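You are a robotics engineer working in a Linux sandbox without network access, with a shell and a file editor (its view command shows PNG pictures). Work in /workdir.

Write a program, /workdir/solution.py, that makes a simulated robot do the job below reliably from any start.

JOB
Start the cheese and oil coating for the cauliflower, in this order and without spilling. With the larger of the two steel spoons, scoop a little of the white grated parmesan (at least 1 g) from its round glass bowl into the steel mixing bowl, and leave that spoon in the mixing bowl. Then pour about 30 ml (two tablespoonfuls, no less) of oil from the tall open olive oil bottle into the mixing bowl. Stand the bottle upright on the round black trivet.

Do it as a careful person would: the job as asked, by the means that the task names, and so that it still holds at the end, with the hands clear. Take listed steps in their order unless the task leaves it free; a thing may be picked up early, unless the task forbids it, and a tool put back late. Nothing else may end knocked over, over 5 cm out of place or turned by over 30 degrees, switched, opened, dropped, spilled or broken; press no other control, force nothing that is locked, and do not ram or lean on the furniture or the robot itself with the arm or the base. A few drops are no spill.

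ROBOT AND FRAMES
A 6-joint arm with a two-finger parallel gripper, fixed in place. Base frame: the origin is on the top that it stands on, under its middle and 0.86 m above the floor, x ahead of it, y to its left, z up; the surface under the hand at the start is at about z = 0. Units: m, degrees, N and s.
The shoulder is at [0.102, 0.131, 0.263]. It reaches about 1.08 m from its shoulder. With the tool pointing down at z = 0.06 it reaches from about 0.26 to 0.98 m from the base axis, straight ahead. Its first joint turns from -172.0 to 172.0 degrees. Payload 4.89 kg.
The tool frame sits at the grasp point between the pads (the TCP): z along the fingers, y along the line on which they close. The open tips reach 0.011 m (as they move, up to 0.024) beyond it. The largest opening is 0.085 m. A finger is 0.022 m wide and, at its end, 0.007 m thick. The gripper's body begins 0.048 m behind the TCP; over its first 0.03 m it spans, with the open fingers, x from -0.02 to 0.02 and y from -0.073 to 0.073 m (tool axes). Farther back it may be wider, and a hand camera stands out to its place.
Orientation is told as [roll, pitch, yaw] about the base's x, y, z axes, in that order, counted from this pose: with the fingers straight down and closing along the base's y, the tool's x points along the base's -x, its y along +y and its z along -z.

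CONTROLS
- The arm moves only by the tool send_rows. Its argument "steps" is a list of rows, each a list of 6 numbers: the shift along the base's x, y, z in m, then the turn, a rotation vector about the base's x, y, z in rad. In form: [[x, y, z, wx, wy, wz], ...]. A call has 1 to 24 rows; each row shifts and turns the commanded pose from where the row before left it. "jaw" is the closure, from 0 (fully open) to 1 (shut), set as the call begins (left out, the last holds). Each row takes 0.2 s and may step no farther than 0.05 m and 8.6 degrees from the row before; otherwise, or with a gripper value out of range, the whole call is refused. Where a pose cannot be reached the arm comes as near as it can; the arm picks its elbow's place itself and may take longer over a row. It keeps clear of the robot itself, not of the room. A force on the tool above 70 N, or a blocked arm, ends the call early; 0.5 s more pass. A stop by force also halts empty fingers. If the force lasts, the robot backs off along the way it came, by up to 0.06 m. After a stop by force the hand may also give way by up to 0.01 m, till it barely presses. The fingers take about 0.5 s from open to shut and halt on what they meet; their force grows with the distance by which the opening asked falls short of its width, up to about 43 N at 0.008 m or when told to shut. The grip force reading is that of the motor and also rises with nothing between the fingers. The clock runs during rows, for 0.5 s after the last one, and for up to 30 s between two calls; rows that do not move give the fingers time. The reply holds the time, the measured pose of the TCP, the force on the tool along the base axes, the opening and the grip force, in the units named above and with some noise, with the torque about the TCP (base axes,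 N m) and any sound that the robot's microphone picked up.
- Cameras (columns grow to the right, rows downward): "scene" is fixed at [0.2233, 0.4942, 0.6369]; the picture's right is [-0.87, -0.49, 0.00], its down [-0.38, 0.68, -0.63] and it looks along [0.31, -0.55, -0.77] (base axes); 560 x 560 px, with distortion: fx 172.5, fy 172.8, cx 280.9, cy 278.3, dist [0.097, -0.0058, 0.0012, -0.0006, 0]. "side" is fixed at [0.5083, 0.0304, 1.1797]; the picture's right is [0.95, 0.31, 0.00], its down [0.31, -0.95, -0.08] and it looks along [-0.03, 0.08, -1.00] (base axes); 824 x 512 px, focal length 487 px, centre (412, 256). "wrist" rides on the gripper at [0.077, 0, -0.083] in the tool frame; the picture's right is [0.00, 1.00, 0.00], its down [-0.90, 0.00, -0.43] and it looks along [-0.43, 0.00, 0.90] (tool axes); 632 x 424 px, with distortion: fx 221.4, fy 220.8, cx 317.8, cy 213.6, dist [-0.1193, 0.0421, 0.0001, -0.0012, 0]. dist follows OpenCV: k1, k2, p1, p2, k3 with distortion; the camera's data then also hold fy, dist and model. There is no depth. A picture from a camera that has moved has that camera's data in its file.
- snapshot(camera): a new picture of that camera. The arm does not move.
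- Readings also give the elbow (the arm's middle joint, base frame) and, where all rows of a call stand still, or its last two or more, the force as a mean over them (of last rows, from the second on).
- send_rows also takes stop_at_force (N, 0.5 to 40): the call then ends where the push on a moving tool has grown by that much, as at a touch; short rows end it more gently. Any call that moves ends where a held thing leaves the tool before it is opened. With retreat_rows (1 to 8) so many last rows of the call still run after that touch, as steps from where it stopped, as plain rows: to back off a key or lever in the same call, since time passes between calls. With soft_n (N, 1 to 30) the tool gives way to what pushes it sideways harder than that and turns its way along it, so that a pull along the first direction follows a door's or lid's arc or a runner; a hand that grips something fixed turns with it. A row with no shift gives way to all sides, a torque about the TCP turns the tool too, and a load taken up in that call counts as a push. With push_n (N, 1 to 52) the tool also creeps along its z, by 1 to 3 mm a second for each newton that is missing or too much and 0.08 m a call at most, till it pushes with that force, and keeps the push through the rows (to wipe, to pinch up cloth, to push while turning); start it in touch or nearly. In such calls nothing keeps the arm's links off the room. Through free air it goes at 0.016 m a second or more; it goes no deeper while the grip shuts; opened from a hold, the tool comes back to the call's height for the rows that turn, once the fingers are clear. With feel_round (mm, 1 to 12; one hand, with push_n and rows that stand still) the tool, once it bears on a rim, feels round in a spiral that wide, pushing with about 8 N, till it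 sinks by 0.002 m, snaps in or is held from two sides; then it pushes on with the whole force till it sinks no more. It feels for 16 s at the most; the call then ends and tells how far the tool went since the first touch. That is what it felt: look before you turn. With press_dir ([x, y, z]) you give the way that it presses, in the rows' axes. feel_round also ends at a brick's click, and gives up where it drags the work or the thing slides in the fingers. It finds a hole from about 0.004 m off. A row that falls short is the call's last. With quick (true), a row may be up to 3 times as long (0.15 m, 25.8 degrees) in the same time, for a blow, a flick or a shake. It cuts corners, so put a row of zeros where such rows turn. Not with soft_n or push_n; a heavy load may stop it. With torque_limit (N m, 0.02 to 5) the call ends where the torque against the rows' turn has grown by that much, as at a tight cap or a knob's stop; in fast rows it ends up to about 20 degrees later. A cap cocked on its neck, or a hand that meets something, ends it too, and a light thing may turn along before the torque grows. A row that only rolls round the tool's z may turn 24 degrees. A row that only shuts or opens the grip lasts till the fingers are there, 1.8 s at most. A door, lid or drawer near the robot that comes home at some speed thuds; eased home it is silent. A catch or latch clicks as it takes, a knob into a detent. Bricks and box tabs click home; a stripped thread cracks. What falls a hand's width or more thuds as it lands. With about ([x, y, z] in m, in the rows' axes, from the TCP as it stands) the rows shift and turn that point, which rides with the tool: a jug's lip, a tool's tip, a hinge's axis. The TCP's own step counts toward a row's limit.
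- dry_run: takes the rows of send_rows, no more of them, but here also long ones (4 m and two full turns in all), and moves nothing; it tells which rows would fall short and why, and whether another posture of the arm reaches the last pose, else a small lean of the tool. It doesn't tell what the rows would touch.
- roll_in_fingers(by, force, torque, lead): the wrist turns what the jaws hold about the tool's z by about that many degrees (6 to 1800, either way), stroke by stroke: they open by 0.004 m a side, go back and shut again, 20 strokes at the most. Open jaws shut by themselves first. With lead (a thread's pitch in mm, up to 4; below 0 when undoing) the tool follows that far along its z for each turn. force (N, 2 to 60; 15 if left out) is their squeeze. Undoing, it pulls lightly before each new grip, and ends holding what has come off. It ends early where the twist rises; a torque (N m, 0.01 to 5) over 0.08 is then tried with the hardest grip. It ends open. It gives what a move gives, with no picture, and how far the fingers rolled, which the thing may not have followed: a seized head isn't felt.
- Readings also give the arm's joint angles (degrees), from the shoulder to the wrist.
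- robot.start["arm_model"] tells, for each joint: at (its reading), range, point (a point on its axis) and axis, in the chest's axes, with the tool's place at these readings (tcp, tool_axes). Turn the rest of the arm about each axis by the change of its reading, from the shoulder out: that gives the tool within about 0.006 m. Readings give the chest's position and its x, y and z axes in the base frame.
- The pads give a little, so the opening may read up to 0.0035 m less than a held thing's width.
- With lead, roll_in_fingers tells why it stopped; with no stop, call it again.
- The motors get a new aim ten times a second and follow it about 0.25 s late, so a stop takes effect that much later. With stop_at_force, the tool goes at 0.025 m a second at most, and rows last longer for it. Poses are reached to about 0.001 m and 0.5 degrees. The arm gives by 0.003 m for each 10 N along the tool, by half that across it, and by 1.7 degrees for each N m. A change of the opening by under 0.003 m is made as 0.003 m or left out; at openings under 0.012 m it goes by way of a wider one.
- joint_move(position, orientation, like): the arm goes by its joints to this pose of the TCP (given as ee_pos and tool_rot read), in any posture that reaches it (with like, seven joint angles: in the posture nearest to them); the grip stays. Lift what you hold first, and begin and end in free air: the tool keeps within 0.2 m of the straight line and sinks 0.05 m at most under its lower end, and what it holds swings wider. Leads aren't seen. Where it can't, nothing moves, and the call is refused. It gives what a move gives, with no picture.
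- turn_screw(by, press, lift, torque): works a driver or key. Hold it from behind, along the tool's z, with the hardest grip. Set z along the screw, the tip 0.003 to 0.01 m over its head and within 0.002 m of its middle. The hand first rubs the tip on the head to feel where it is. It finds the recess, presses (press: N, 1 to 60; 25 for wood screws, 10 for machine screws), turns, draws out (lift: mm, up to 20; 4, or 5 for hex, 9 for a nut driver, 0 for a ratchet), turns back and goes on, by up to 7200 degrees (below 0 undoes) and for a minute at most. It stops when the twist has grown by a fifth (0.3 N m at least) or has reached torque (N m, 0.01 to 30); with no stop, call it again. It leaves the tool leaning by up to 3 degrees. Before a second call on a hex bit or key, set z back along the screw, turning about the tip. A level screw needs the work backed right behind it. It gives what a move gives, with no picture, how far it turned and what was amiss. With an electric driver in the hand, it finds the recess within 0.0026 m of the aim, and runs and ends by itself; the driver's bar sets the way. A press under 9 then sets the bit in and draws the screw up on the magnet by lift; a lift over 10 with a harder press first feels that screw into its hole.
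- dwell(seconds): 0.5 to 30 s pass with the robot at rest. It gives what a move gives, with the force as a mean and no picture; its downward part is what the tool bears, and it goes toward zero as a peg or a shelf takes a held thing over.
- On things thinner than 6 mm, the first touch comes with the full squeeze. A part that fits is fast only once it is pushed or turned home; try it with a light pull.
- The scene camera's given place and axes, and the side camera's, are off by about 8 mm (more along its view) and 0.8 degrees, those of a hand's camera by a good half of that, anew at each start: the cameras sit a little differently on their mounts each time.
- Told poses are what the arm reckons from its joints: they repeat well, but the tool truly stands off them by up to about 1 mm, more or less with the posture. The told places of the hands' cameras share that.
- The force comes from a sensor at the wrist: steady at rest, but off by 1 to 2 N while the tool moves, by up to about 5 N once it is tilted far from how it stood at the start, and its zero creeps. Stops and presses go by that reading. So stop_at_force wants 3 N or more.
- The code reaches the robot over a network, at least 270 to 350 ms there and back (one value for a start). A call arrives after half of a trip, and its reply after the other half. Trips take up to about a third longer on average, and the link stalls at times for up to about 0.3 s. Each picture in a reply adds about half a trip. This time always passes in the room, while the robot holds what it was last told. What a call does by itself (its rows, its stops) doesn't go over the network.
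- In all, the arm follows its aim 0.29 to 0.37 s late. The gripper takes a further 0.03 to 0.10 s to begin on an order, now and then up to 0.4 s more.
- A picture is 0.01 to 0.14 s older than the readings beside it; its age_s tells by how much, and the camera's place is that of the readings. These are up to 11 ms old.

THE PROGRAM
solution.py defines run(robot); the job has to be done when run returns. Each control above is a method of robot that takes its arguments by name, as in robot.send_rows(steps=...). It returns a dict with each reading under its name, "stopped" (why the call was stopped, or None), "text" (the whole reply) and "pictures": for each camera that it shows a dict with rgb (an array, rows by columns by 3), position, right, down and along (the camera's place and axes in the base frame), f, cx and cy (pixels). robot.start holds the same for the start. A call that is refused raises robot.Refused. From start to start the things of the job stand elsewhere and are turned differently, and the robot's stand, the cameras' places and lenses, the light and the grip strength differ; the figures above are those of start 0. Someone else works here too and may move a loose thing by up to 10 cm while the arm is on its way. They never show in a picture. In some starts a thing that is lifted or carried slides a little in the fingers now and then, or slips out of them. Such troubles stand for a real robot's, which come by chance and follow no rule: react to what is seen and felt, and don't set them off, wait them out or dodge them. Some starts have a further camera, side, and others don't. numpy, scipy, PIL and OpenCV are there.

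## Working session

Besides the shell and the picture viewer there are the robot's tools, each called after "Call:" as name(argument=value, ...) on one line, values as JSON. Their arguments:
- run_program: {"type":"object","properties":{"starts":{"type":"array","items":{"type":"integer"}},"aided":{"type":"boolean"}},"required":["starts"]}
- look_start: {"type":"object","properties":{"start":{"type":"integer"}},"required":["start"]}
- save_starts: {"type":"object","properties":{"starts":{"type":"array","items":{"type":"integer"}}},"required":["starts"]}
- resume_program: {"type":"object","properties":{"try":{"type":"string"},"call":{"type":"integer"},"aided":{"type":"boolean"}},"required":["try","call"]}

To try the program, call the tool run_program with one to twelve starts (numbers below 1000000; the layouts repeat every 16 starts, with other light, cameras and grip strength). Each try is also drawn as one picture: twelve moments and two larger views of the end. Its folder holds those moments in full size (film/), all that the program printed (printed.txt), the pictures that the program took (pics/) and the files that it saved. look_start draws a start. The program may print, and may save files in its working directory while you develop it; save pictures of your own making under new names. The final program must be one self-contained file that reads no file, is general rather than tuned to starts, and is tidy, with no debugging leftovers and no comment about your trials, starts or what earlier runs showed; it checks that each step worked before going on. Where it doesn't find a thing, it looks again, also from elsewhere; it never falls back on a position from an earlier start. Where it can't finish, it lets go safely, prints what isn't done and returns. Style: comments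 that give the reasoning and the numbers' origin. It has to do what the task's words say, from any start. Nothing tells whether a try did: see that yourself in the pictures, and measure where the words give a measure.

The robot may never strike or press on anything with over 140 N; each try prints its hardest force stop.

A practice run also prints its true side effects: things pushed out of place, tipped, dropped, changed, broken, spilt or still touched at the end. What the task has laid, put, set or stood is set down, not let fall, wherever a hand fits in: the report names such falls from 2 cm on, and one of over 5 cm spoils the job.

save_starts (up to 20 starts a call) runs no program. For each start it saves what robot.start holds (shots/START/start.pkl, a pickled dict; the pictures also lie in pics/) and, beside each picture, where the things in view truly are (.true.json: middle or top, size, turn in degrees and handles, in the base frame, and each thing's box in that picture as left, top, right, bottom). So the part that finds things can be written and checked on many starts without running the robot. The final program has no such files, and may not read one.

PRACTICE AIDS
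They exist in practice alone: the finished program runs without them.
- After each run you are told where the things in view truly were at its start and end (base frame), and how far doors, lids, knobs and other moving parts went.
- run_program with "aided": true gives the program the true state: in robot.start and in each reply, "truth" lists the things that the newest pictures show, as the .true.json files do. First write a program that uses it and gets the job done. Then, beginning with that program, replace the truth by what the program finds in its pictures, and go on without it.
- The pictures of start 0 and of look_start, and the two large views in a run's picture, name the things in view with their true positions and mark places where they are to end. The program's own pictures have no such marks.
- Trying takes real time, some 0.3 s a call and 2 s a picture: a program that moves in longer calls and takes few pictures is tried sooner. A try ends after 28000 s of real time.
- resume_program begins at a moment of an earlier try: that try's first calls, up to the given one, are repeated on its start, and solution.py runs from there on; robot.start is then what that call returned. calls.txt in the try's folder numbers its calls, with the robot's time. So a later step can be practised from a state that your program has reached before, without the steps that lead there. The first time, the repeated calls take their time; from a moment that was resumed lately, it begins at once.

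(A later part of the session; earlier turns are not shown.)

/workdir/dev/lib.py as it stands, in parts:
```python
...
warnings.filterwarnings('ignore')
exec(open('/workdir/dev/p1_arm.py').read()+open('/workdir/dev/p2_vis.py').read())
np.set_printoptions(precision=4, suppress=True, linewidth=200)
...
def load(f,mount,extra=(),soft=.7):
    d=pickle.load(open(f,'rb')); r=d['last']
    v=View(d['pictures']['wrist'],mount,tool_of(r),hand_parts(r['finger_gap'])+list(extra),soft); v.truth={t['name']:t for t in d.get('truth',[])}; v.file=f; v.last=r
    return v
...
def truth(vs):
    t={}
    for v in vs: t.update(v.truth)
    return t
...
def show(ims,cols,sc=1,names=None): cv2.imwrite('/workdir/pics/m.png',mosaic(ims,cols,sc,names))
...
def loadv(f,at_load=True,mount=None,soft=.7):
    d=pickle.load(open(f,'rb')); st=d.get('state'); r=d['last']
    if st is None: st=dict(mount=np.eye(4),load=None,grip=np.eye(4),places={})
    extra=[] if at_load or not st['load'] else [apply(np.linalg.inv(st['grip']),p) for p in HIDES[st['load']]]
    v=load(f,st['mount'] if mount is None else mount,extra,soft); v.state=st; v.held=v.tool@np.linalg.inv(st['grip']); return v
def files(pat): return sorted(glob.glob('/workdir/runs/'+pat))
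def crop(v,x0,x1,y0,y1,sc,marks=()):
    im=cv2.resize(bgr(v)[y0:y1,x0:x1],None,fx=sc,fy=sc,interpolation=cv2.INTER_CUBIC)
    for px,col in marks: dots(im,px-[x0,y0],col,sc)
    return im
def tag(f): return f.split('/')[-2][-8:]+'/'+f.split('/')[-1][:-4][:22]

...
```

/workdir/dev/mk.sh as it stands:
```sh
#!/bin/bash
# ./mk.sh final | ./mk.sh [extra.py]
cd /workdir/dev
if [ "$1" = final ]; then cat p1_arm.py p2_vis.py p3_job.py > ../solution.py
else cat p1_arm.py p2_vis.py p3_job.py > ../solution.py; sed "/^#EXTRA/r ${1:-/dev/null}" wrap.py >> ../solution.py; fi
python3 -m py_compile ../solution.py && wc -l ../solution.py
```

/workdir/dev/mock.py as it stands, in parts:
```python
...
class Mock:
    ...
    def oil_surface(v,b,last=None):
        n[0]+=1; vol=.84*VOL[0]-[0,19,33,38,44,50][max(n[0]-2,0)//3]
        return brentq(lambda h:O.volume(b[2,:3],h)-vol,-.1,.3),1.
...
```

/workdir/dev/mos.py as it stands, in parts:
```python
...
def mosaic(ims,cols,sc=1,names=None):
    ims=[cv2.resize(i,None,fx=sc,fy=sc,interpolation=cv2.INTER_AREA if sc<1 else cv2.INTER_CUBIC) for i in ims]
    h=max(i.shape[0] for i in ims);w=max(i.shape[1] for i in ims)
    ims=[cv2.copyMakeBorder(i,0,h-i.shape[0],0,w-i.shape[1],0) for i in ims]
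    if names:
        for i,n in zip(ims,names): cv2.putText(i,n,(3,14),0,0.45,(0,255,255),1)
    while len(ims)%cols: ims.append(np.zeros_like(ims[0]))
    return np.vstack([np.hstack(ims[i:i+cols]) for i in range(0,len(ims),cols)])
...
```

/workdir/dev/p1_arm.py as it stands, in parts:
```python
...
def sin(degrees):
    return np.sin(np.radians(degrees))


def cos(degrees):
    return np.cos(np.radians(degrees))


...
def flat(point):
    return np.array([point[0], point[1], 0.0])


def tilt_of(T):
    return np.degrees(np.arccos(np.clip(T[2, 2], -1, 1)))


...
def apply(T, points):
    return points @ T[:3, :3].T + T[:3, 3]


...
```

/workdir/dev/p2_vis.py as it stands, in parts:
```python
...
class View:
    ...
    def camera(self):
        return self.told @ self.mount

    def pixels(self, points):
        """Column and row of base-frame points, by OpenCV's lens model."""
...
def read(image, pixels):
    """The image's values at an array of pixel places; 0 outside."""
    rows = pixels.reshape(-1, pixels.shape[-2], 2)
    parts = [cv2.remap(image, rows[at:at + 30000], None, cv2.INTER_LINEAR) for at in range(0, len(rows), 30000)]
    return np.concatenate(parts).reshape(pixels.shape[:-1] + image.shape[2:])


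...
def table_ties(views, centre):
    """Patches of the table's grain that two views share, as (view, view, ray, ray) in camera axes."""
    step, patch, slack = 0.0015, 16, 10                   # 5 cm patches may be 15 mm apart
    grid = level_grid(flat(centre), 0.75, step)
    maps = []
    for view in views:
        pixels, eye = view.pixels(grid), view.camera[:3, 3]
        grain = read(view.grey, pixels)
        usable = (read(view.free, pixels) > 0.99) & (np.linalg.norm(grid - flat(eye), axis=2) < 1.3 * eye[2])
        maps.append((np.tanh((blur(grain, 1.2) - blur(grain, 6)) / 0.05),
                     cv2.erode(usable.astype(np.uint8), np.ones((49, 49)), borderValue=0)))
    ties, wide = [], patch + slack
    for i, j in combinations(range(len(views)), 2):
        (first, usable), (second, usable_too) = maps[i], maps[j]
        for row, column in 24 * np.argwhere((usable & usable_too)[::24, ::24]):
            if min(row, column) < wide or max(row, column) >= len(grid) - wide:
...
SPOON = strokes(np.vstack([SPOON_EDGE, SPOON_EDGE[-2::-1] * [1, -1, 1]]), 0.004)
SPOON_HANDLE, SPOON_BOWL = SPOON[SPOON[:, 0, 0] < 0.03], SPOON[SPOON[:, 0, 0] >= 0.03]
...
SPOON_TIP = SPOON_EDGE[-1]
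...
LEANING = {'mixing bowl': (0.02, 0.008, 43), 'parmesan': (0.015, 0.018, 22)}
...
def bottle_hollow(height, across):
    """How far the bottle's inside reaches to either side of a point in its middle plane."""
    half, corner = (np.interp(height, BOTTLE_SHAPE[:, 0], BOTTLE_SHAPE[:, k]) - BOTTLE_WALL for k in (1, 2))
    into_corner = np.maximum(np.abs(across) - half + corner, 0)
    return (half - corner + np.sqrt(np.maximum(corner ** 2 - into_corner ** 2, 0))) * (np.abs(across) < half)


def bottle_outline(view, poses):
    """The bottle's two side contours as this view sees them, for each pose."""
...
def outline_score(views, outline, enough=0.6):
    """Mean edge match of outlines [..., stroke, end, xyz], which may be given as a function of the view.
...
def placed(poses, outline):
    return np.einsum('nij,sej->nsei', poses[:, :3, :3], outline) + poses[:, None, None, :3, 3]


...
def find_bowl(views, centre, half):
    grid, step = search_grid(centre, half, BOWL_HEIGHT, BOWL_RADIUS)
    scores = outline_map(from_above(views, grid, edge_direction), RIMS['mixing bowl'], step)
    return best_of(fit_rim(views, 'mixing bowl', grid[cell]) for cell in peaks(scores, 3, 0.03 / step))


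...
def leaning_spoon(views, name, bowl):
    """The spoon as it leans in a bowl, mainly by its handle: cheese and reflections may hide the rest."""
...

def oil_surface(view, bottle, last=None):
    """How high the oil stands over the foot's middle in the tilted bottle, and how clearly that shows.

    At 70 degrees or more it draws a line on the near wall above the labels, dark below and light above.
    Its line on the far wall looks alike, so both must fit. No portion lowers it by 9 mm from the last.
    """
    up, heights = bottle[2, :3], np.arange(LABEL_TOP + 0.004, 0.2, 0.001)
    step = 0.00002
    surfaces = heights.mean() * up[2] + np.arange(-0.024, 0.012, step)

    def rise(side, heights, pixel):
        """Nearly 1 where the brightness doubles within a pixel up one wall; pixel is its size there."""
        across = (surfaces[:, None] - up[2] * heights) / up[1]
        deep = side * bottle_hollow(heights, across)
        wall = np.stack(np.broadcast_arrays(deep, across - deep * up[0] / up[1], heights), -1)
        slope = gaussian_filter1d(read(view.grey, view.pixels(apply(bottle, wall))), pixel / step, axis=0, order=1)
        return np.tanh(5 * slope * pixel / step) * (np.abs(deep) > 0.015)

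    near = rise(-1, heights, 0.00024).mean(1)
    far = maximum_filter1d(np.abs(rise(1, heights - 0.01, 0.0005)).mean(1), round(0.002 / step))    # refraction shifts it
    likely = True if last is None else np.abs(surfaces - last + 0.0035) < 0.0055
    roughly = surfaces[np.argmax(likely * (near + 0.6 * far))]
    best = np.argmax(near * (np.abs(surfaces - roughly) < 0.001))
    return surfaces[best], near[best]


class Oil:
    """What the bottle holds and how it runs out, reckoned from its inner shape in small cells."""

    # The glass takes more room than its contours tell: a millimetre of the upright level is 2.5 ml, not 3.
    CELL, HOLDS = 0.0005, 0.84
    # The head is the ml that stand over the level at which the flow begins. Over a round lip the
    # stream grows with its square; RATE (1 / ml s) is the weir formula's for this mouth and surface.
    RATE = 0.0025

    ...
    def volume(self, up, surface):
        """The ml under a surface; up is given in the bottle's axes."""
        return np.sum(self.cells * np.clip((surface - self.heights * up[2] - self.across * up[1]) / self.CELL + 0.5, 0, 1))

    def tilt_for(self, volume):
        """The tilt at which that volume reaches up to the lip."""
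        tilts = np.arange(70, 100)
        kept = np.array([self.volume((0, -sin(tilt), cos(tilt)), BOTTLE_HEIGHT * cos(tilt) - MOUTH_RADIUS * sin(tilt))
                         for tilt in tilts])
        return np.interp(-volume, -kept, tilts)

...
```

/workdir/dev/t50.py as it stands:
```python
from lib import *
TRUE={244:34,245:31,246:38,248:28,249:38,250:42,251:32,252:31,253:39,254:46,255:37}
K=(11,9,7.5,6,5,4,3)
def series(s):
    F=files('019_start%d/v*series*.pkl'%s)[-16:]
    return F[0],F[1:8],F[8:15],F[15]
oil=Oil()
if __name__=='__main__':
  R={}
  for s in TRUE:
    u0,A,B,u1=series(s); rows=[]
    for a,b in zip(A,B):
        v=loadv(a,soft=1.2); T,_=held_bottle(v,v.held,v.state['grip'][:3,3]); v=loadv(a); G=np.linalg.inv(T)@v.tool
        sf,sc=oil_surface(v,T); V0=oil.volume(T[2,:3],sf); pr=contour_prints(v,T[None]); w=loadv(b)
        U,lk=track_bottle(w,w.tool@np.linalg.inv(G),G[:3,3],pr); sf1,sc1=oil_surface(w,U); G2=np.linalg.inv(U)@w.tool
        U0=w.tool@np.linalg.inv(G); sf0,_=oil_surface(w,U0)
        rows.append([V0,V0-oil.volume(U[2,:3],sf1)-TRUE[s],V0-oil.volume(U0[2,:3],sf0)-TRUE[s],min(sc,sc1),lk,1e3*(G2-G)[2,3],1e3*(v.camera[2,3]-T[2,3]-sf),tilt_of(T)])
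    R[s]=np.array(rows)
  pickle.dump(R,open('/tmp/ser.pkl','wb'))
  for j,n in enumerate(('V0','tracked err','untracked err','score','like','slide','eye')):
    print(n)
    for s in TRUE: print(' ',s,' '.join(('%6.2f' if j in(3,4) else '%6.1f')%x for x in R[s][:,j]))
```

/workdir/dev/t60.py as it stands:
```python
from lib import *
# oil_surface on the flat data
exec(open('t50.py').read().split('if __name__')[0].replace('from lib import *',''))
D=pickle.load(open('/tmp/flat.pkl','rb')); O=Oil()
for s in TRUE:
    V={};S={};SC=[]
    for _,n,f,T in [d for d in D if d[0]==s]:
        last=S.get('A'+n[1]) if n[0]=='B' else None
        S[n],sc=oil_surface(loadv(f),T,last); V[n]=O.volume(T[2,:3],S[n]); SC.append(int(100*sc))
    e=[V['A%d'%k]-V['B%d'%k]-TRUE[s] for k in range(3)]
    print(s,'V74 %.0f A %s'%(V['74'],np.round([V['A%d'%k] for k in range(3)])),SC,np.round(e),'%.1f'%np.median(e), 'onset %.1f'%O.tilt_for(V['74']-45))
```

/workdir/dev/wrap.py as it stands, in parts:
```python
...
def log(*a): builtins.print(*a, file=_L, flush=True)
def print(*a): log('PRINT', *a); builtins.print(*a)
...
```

```bash
cd /workdir/dev; sed -i "s/last=S.get('A'+n\[1\]) if n\[0\]=='B' else None/last=S['A'+n[1]]-.004 if n[0]=='B' else None/" t60.py; timeout 500 python3 t60.py 2>&1 | tail -4
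cat > t62.py <<'EOF'
from lib import *
T_=[];F_=[]
for d in files('01[578]_start*'):
  fs=sorted(glob.glob(d+'/v*search_spoon*.pkl')); 
  for a,b in zip(fs,fs[1:]):
    if int(b.split('/')[-1][1:4])-int(a.split('/')[-1][1:4])>5: continue
    vs=[loadv(a),loadv(b)]; t=vs[1].truth.get('spoon') or vs[0].truth.get('spoon')
    if not t or max(v.camera[2,3] for v in vs)>.335: continue
    for name in LEANING:
        bowl=flat(vs[0].state['places'][name][:3,3])
        if max(np.linalg.norm(flat(v.camera[:3,3])-bowl) for v in vs)>.3: continue
        T,sc=leaning_spoon(vs,name,bowl)
        inside=np.linalg.norm(flat(np.array(t['centre']))-bowl)<.09 and t['centre'][2]>.022
        (T_ if inside else F_).append((round(float(sc),2),name[0],tag(a)[5:13]))
print('true',sorted(T_)); print('false',sorted(F_)[::-1][:12],len(F_))
FIN=[]
for f in files('01[578]_start*/v*locate-leave*.pkl'):
    v=loadv(f); b,_=find_bowl([v],flat(v.state['places']['mixing bowl'][:3,3]),.1)
    T,sc=leaning_spoon([v],'mixing bowl',flat(b[:3,3])); FIN.append((round(float(sc),2),tag(f)[5:8]))
print('final',sorted(FIN))
EOF
timeout 500 python3 t62.py
```

```text
252 V74 385 A [376. 376. 381.] [75, 72, 53, 72, 52, 68, 51] [5. 1. 7.] 5.4 onset 83.7
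253 V74 298 A [296. 296. 299.] [40, 37, 9, 50, 8, 59, 36] [-10. -22.  -6.] -10.3 onset 86.6
254 V74 344 A [345. 344. 345.] [63, 70, 64, 74, 65, 81, 86] [ -2.  -5. -24.] -5.4 onset 85.0
255 V74 301 A [299. 300. 298.] [48, 50, 36, 60, 45, 67, 59] [-1.  5. -0.] -0.0 onset 86.5
true [(0.16, 'p', '231/v140'), (0.38, 'p', '231/v136'), (0.39, 'p', '231/v059'), (0.4, 'p', '231/v084'), (0.41, 'p', '231/v133'), (0.44, 'p', '231/v080'), (0.45, 'p', '231/v062'), (0.47, 'p', '231/v121'), (0.48, 'p', '231/v149'), (0.51, 'p', '231/v087'), (0.52, 'p', '231/v066'), (0.54, 'm', '230/v087'), (0.54, 'p', '231/v129'), (0.55, 'p', '231/v077'), (0.55, 'p', '231/v099'), (0.55, 'p', '231/v146'), (0.56, 'p', '231/v069'), (0.6, 'p', '229/v066'), (0.6, 'p', '231/v074'), (0.66, 'p', '229/v063'), (0.67, 'p', '231/v143'), (0.68, 'p', '231/v124'), (0.7, 'p', '228/v143'), (0.73, 'p', '228/v140')]
false [(0.6, 'm', '239/v028'), (0.49, 'm', '230/v028'), (0.48, 'm', '239/v214'), (0.44, 'm', '227/v030'), (0.43, 'm', '233/v029'), (0.43, 'm', '230/v025'), (0.42, 'm', '233/v197'), (0.41, 'm', '226/v057'), (0.4, 'm', '233/v316'), (0.37, 'm', '239/v322'), (0.37, 'm', '233/v025'), (0.36, 'm', '239/v025')] 112
final [(0.48, '228'), (0.65, '210'), (0.72, '211'), (0.72, '212'), (0.73, '226'), (0.73, '229')]
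```

```bash
cd /workdir/dev; cat > t63.py <<'EOF'
from lib import *
ims=[]
for d,n,name in [('239',28,'m'),('230',28,'m'),('227',30,'m'),('233',29,'m'),('226',57,'m'),('231',140,'p')]:
    fs=[f for f in files('01[78]_start%s/v*search_spoon*'%d) if int(f.split('/')[-1][1:4])>=n][:2]
    vs=[loadv(f) for f in fs]; name={'m':'mixing bowl','p':'parmesan'}[name]
    bowl=flat(vs[0].state['places'][name][:3,3])
    T,sc=leaning_spoon(vs,name,bowl)
    print(d,n,'%.2f'%sc,[ [round(float(outline_score([v],placed(T[None],p))[0]),2) for p in (SPOON_HANDLE,SPOON_BOWL)] for v in vs],np.round(apply(T,SPOON_TIP)-bowl,3),np.round(Rotation.from_matrix(T[:3,:3]).as_euler('ZYX',degrees=True)))
    for v in vs:
        c=v.pixels(T[None,None,:3,3])[0,0].astype(int); x0=int(np.clip(c[0]-130,0,372)); y0=int(np.clip(c[1]-130,0,164))
        ims.append(crop(v,x0,x0+260,y0,y0+260,1.2,[(v.pixels(apply(T,SPOON[::4,0])[None]),(0,0,255))]))
show(ims,4)
EOF
timeout 500 python3 t63.py
cat > t64.py <<'EOF'
from lib import *
D=pickle.load(open('/tmp/flat.pkl','rb'))
ims=[]
for s,n,f,T in D:
    if (s==253 and n in('A0','B0','B1','B2')) or (s==254 and n in ('B1','B2')):
        v=loadv(f); sf,sc=oil_surface(v,T); up=T[2,:3]; h=np.arange(.171,.2,.004); ac=(sf-up[2]*h)/up[1]; dp=-bottle_hollow(h,ac)
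        px=v.pixels(apply(T,np.stack([dp,ac-dp*up[0]/up[1],h],-1))[None]); c=px[0].mean(0).astype(int); x0=int(np.clip(c[0]-90,0,452)); y0=int(np.clip(c[1]-90,0,244))
        print(s,n,'%.4f %.2f'%(sf,sc)); ims.append(crop(v,x0,x0+180,y0,y0+180,2,[(px,(0,0,255))]))
cv2.imwrite('/workdir/pics/m2.png',mosaic(ims,3,1,None))
EOF
python3 t64.py
```

```text
239 28 0.60 [[0.01, 0.0], [0.51, 0.34]] [-0.02  -0.015 -0.01 ] [-164.   51.    2.]
230 28 0.49 [[0.0, 0.0], [0.37, 0.3]] [-0.01   0.039 -0.001] [141.  43.  -1.]
227 30 0.44 [[0.38, 0.22], [0.0, 0.03]] [-0.035 -0.012 -0.006] [161.  45.   2.]
233 29 0.43 [[0.0, 0.01], [0.44, -0.07]] [0.003 0.012 0.011] [122.  48.  -3.]
226 57 0.41 [[0.28, 0.37], [0.0, 0.2]] [-0.013  0.028  0.002] [96. 43. -0.]
231 140 0.16 [[0.16, 0.0], [0.0, 0.0]] [0.012 0.014 0.019] [15. 22. -0.]
253 A0 0.0408 0.37
253 B0 0.0568 0.48
253 B1 0.0506 0.51
253 B2 0.0308 0.36
254 B1 0.0330 0.65
254 B2 0.0329 0.87
```

View /workdir/pics/m.png

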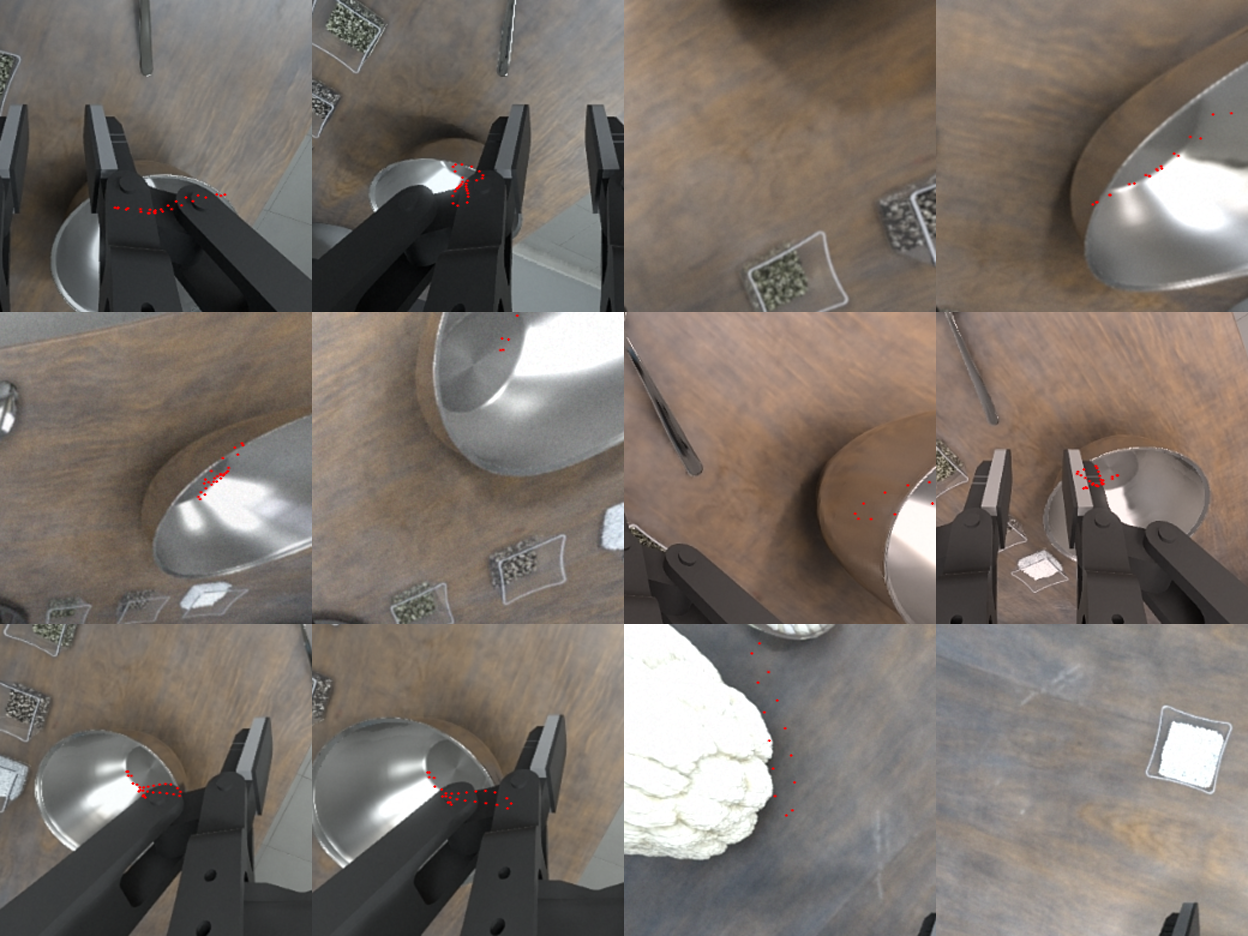

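View /workdir/pics/m2.png

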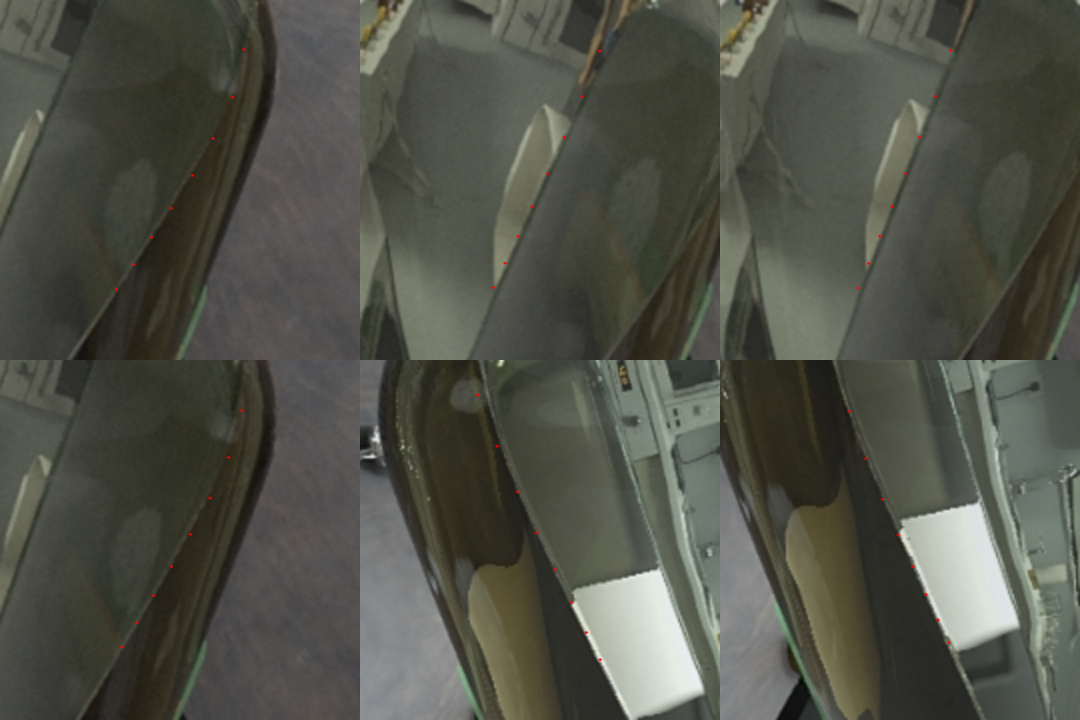

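```bash
cd /workdir/dev; cat > t65.py <<'EOF'
from lib import *
exec(open('t50.py').read().split('if __name__')[0].replace('from lib import *',''))
from scipy.optimize import brentq
O=Oil()
for vol in (230,260,290,385,430,460):
    on=O.tilt_for(vol-45); print(vol,'onset %.1f'%on,[ '%.1f'%(1e3*(brentq(lambda h:O.volume((0,-sin(t),cos(t)),h)-vol,-.1,.3)-.185*cos(t))) for t in (77,on-9.5,on-7.5)], 'upright %.3f'%brentq(lambda h:O.volume((0,0,1),h)-vol,-.1,.3))
D=pickle.load(open('/tmp/flat.pkl','rb'))
src=open('p2_vis.py').read(); src=src[src.index('def oil_surface'):src.index('class Oil')]
for name,rep in (('grey','view.grey'),('blue','np.log(view.rgb[...,2]+10)'),('bg','np.log(view.rgb[...,1:].mean(2)+10)'),('b5','np.log(view.rgb[...,2]+4)')):
  exec(src.replace('view.grey',rep).replace('0.012, step','0.007, step'))
  E=[];SS=[]
  for s in TRUE:
    V={};SC=[]
    for _,n,f,T in [d for d in D if d[0]==s]:
        sf,sc=oil_surface(loadv(f),T); V[n]=O.volume(T[2,:3],sf); SC.append(int(100*sc))
    e=[V['A%d'%k]-V['B%d'%k]-TRUE[s] for k in range(3)]; E.append(np.median(e)); SS.append(min(SC))
    if s==253: print('   253',SC,np.round(e))
  print(name,np.round(E),SS)
EOF
timeout 550 python3 t65.py
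```

```text
230 onset 88.8 ['-18.9', '-15.8', '-13.2'] upright 0.101
260 onset 87.8 ['-15.7', '-14.0', '-11.3'] upright 0.114
290 onset 86.8 ['-12.5', '-12.1', '-9.5'] upright 0.126
385 onset 83.7 ['-1.0', '-3.0', '-1.6'] upright 0.164
430 onset 82.2 ['5.7', '4.0', '4.8'] upright 0.183
460 onset 81.0 ['10.8', '10.2', '10.4'] upright 0.195
   253 [40, 37, 47, 50, 50, 59, 36] [-141. -137.   -6.]
grey [   1.    0.   -1.    6.   -6.   -1.   -0.    5. -137.   -5.   -0.] [53, 43, 65, 58, 29, 51, 68, 51, 36, 63, 36]
   253 [44, 43, 43, 54, 48, 63, 42] [-141. -137.   -7.]
blue [   1.    0.   -1.    6.   -6.   -1.    0.    5. -137.   -5.   -0.] [58, 43, 70, 58, 30, 51, 69, 52, 42, 66, 38]
   253 [42, 40, 45, 52, 49, 61, 39] [-140. -137.   -7.]
bg [   0.    0.   -1.    6.   -6.   -1.   -0.    5. -137.   -5.   -0.] [55, 44, 67, 58, 30, 52, 69, 52, 39, 64, 37]
   253 [48, 47, 45, 59, 51, 67, 46] [-141. -136.   -6.]
b5 [   0.    0.   -1.    6.   -6.   -1.    0.    6. -136.   -5.    0.] [61, 47, 72, 59, 32, 56, 72, 55, 45, 69, 40]
```

```bash
cd /workdir/dev; cat > t64.py <<'EOF'
from lib import *
from scipy.optimize import brentq
D=pickle.load(open('/tmp/flat.pkl','rb')); O=Oil()
ims=[]
for s,n,f,T in D:
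    if (s==253 and n in('A0','A2','B0','B2')) or (s==249 and n in ('B0','B2')):
        v=loadv(f); up=T[2,:3]; vol={253:296,249:296}[s]-({253:39,249:38}[s] if n[0]=='B' else 0); sf=brentq(lambda h:O.volume(up,h)-vol,-.1,.3)
        h=np.arange(.14,.2,.004); ac=(sf-up[2]*h)/up[1]; dp=-bottle_hollow(h,ac)
        px=v.pixels(apply(T,np.stack([dp,ac-dp*up[0]/up[1],h],-1))[None]); c=px[0].mean(0).astype(int); x0=int(np.clip(c[0]-140,0,352)); y0=int(np.clip(c[1]-140,0,144))
        print(s,n,'%.4f tilt %.1f'%(sf,tilt_of(T)),np.round(1e3*ac[8:]),np.round(1e3*dp[8:])); v.rgb=np.clip(v.rgb*1.8,0,255); ims.append(crop(v,x0,x0+280,y0,y0+280,1.5,[(px,(0,0,255)),(v.pixels(bottle_outline(v,T[None])[0,:,0][None]),(0,255,0))]))
show(ims,3)
EOF
python3 t64.py
```

```text
249 B0 0.0287 tilt 75.4 [15. 16. 17. 18. 20. 21. 22.] [-27. -27. -27. -27. -27. -27. -26.]
249 B2 0.0219 tilt 79.0 [11. 12. 13. 13. 14. 15. 16.] [-27. -27. -27. -27. -27. -27. -27.]
253 A0 0.0409 tilt 71.4 [-15. -16. -17. -19. -20. -21. -23.] [-27. -27. -27. -27. -27. -27. -25.]
253 B0 0.0361 tilt 71.2 [-20. -22. -23. -24. -26. -27. -28.] [-27. -27. -26. -25. -24. -20.  -0.]
253 A2 0.0346 tilt 74.5 [-12. -13. -14. -15. -16. -17. -18.] [-27. -27. -27. -27. -27. -27. -27.]
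253 B2 0.0297 tilt 74.7 [-16. -17. -18. -20. -21. -22. -23.] [-27. -27. -27. -27. -27. -27. -25.]
```

View /workdir/pics/m.png

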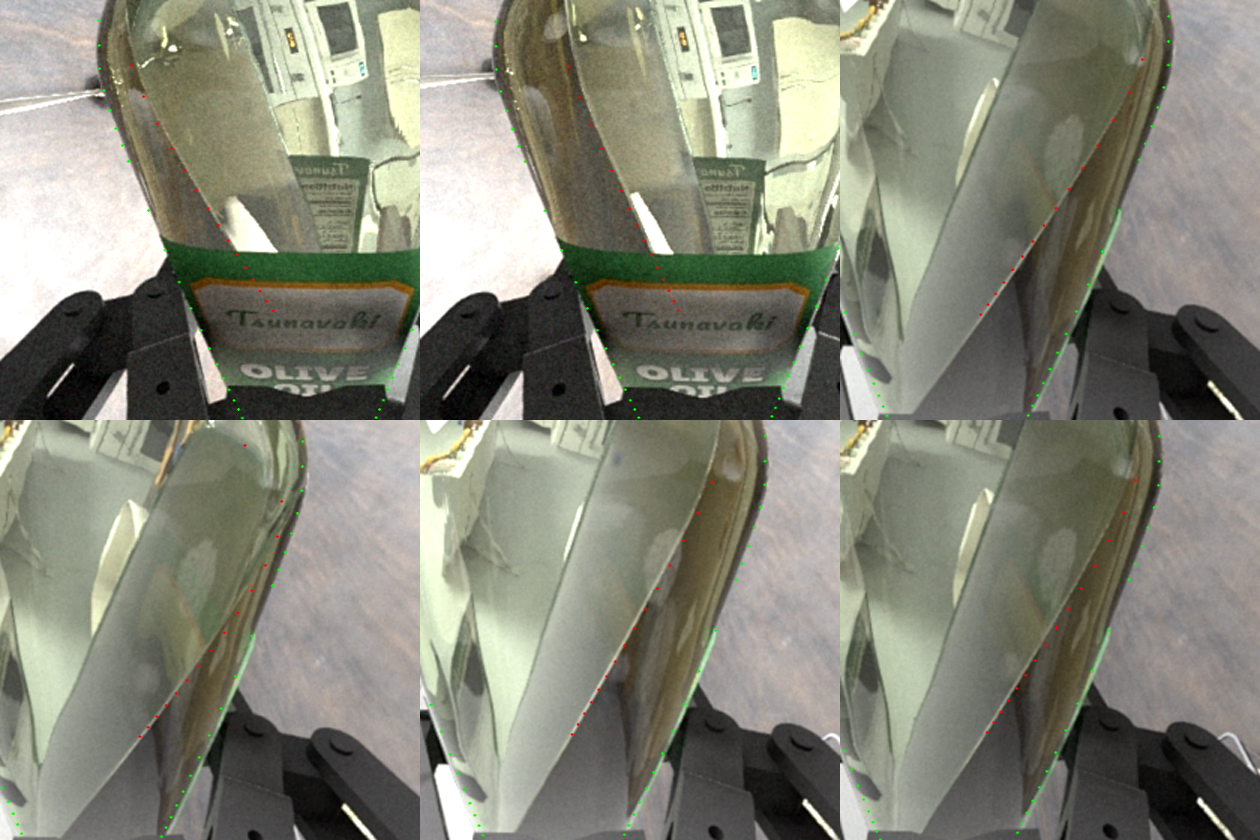

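```bash
cd /workdir/dev; ./mk.sh; cat lg.sh
```

```text
1812 ../solution.py
#!/bin/bash
# lg.sh RUNDIR [from] [to]: compact log
sed -n "${2:-1},${3:-9999}p" $1/log.txt | sed -E 's/ q=\[[^]]*\]//; s/ real=[0-9]+//; s/ cpu [0-9.]+//; s/send_//; s/pitch,roll/pr/; s/  +/ /g' | grep -vE "^#[0-9]+ (travel|survey) .*gap=[0-9.]+ *$|snap \['survey" | cut -c1-${4:-150}
```

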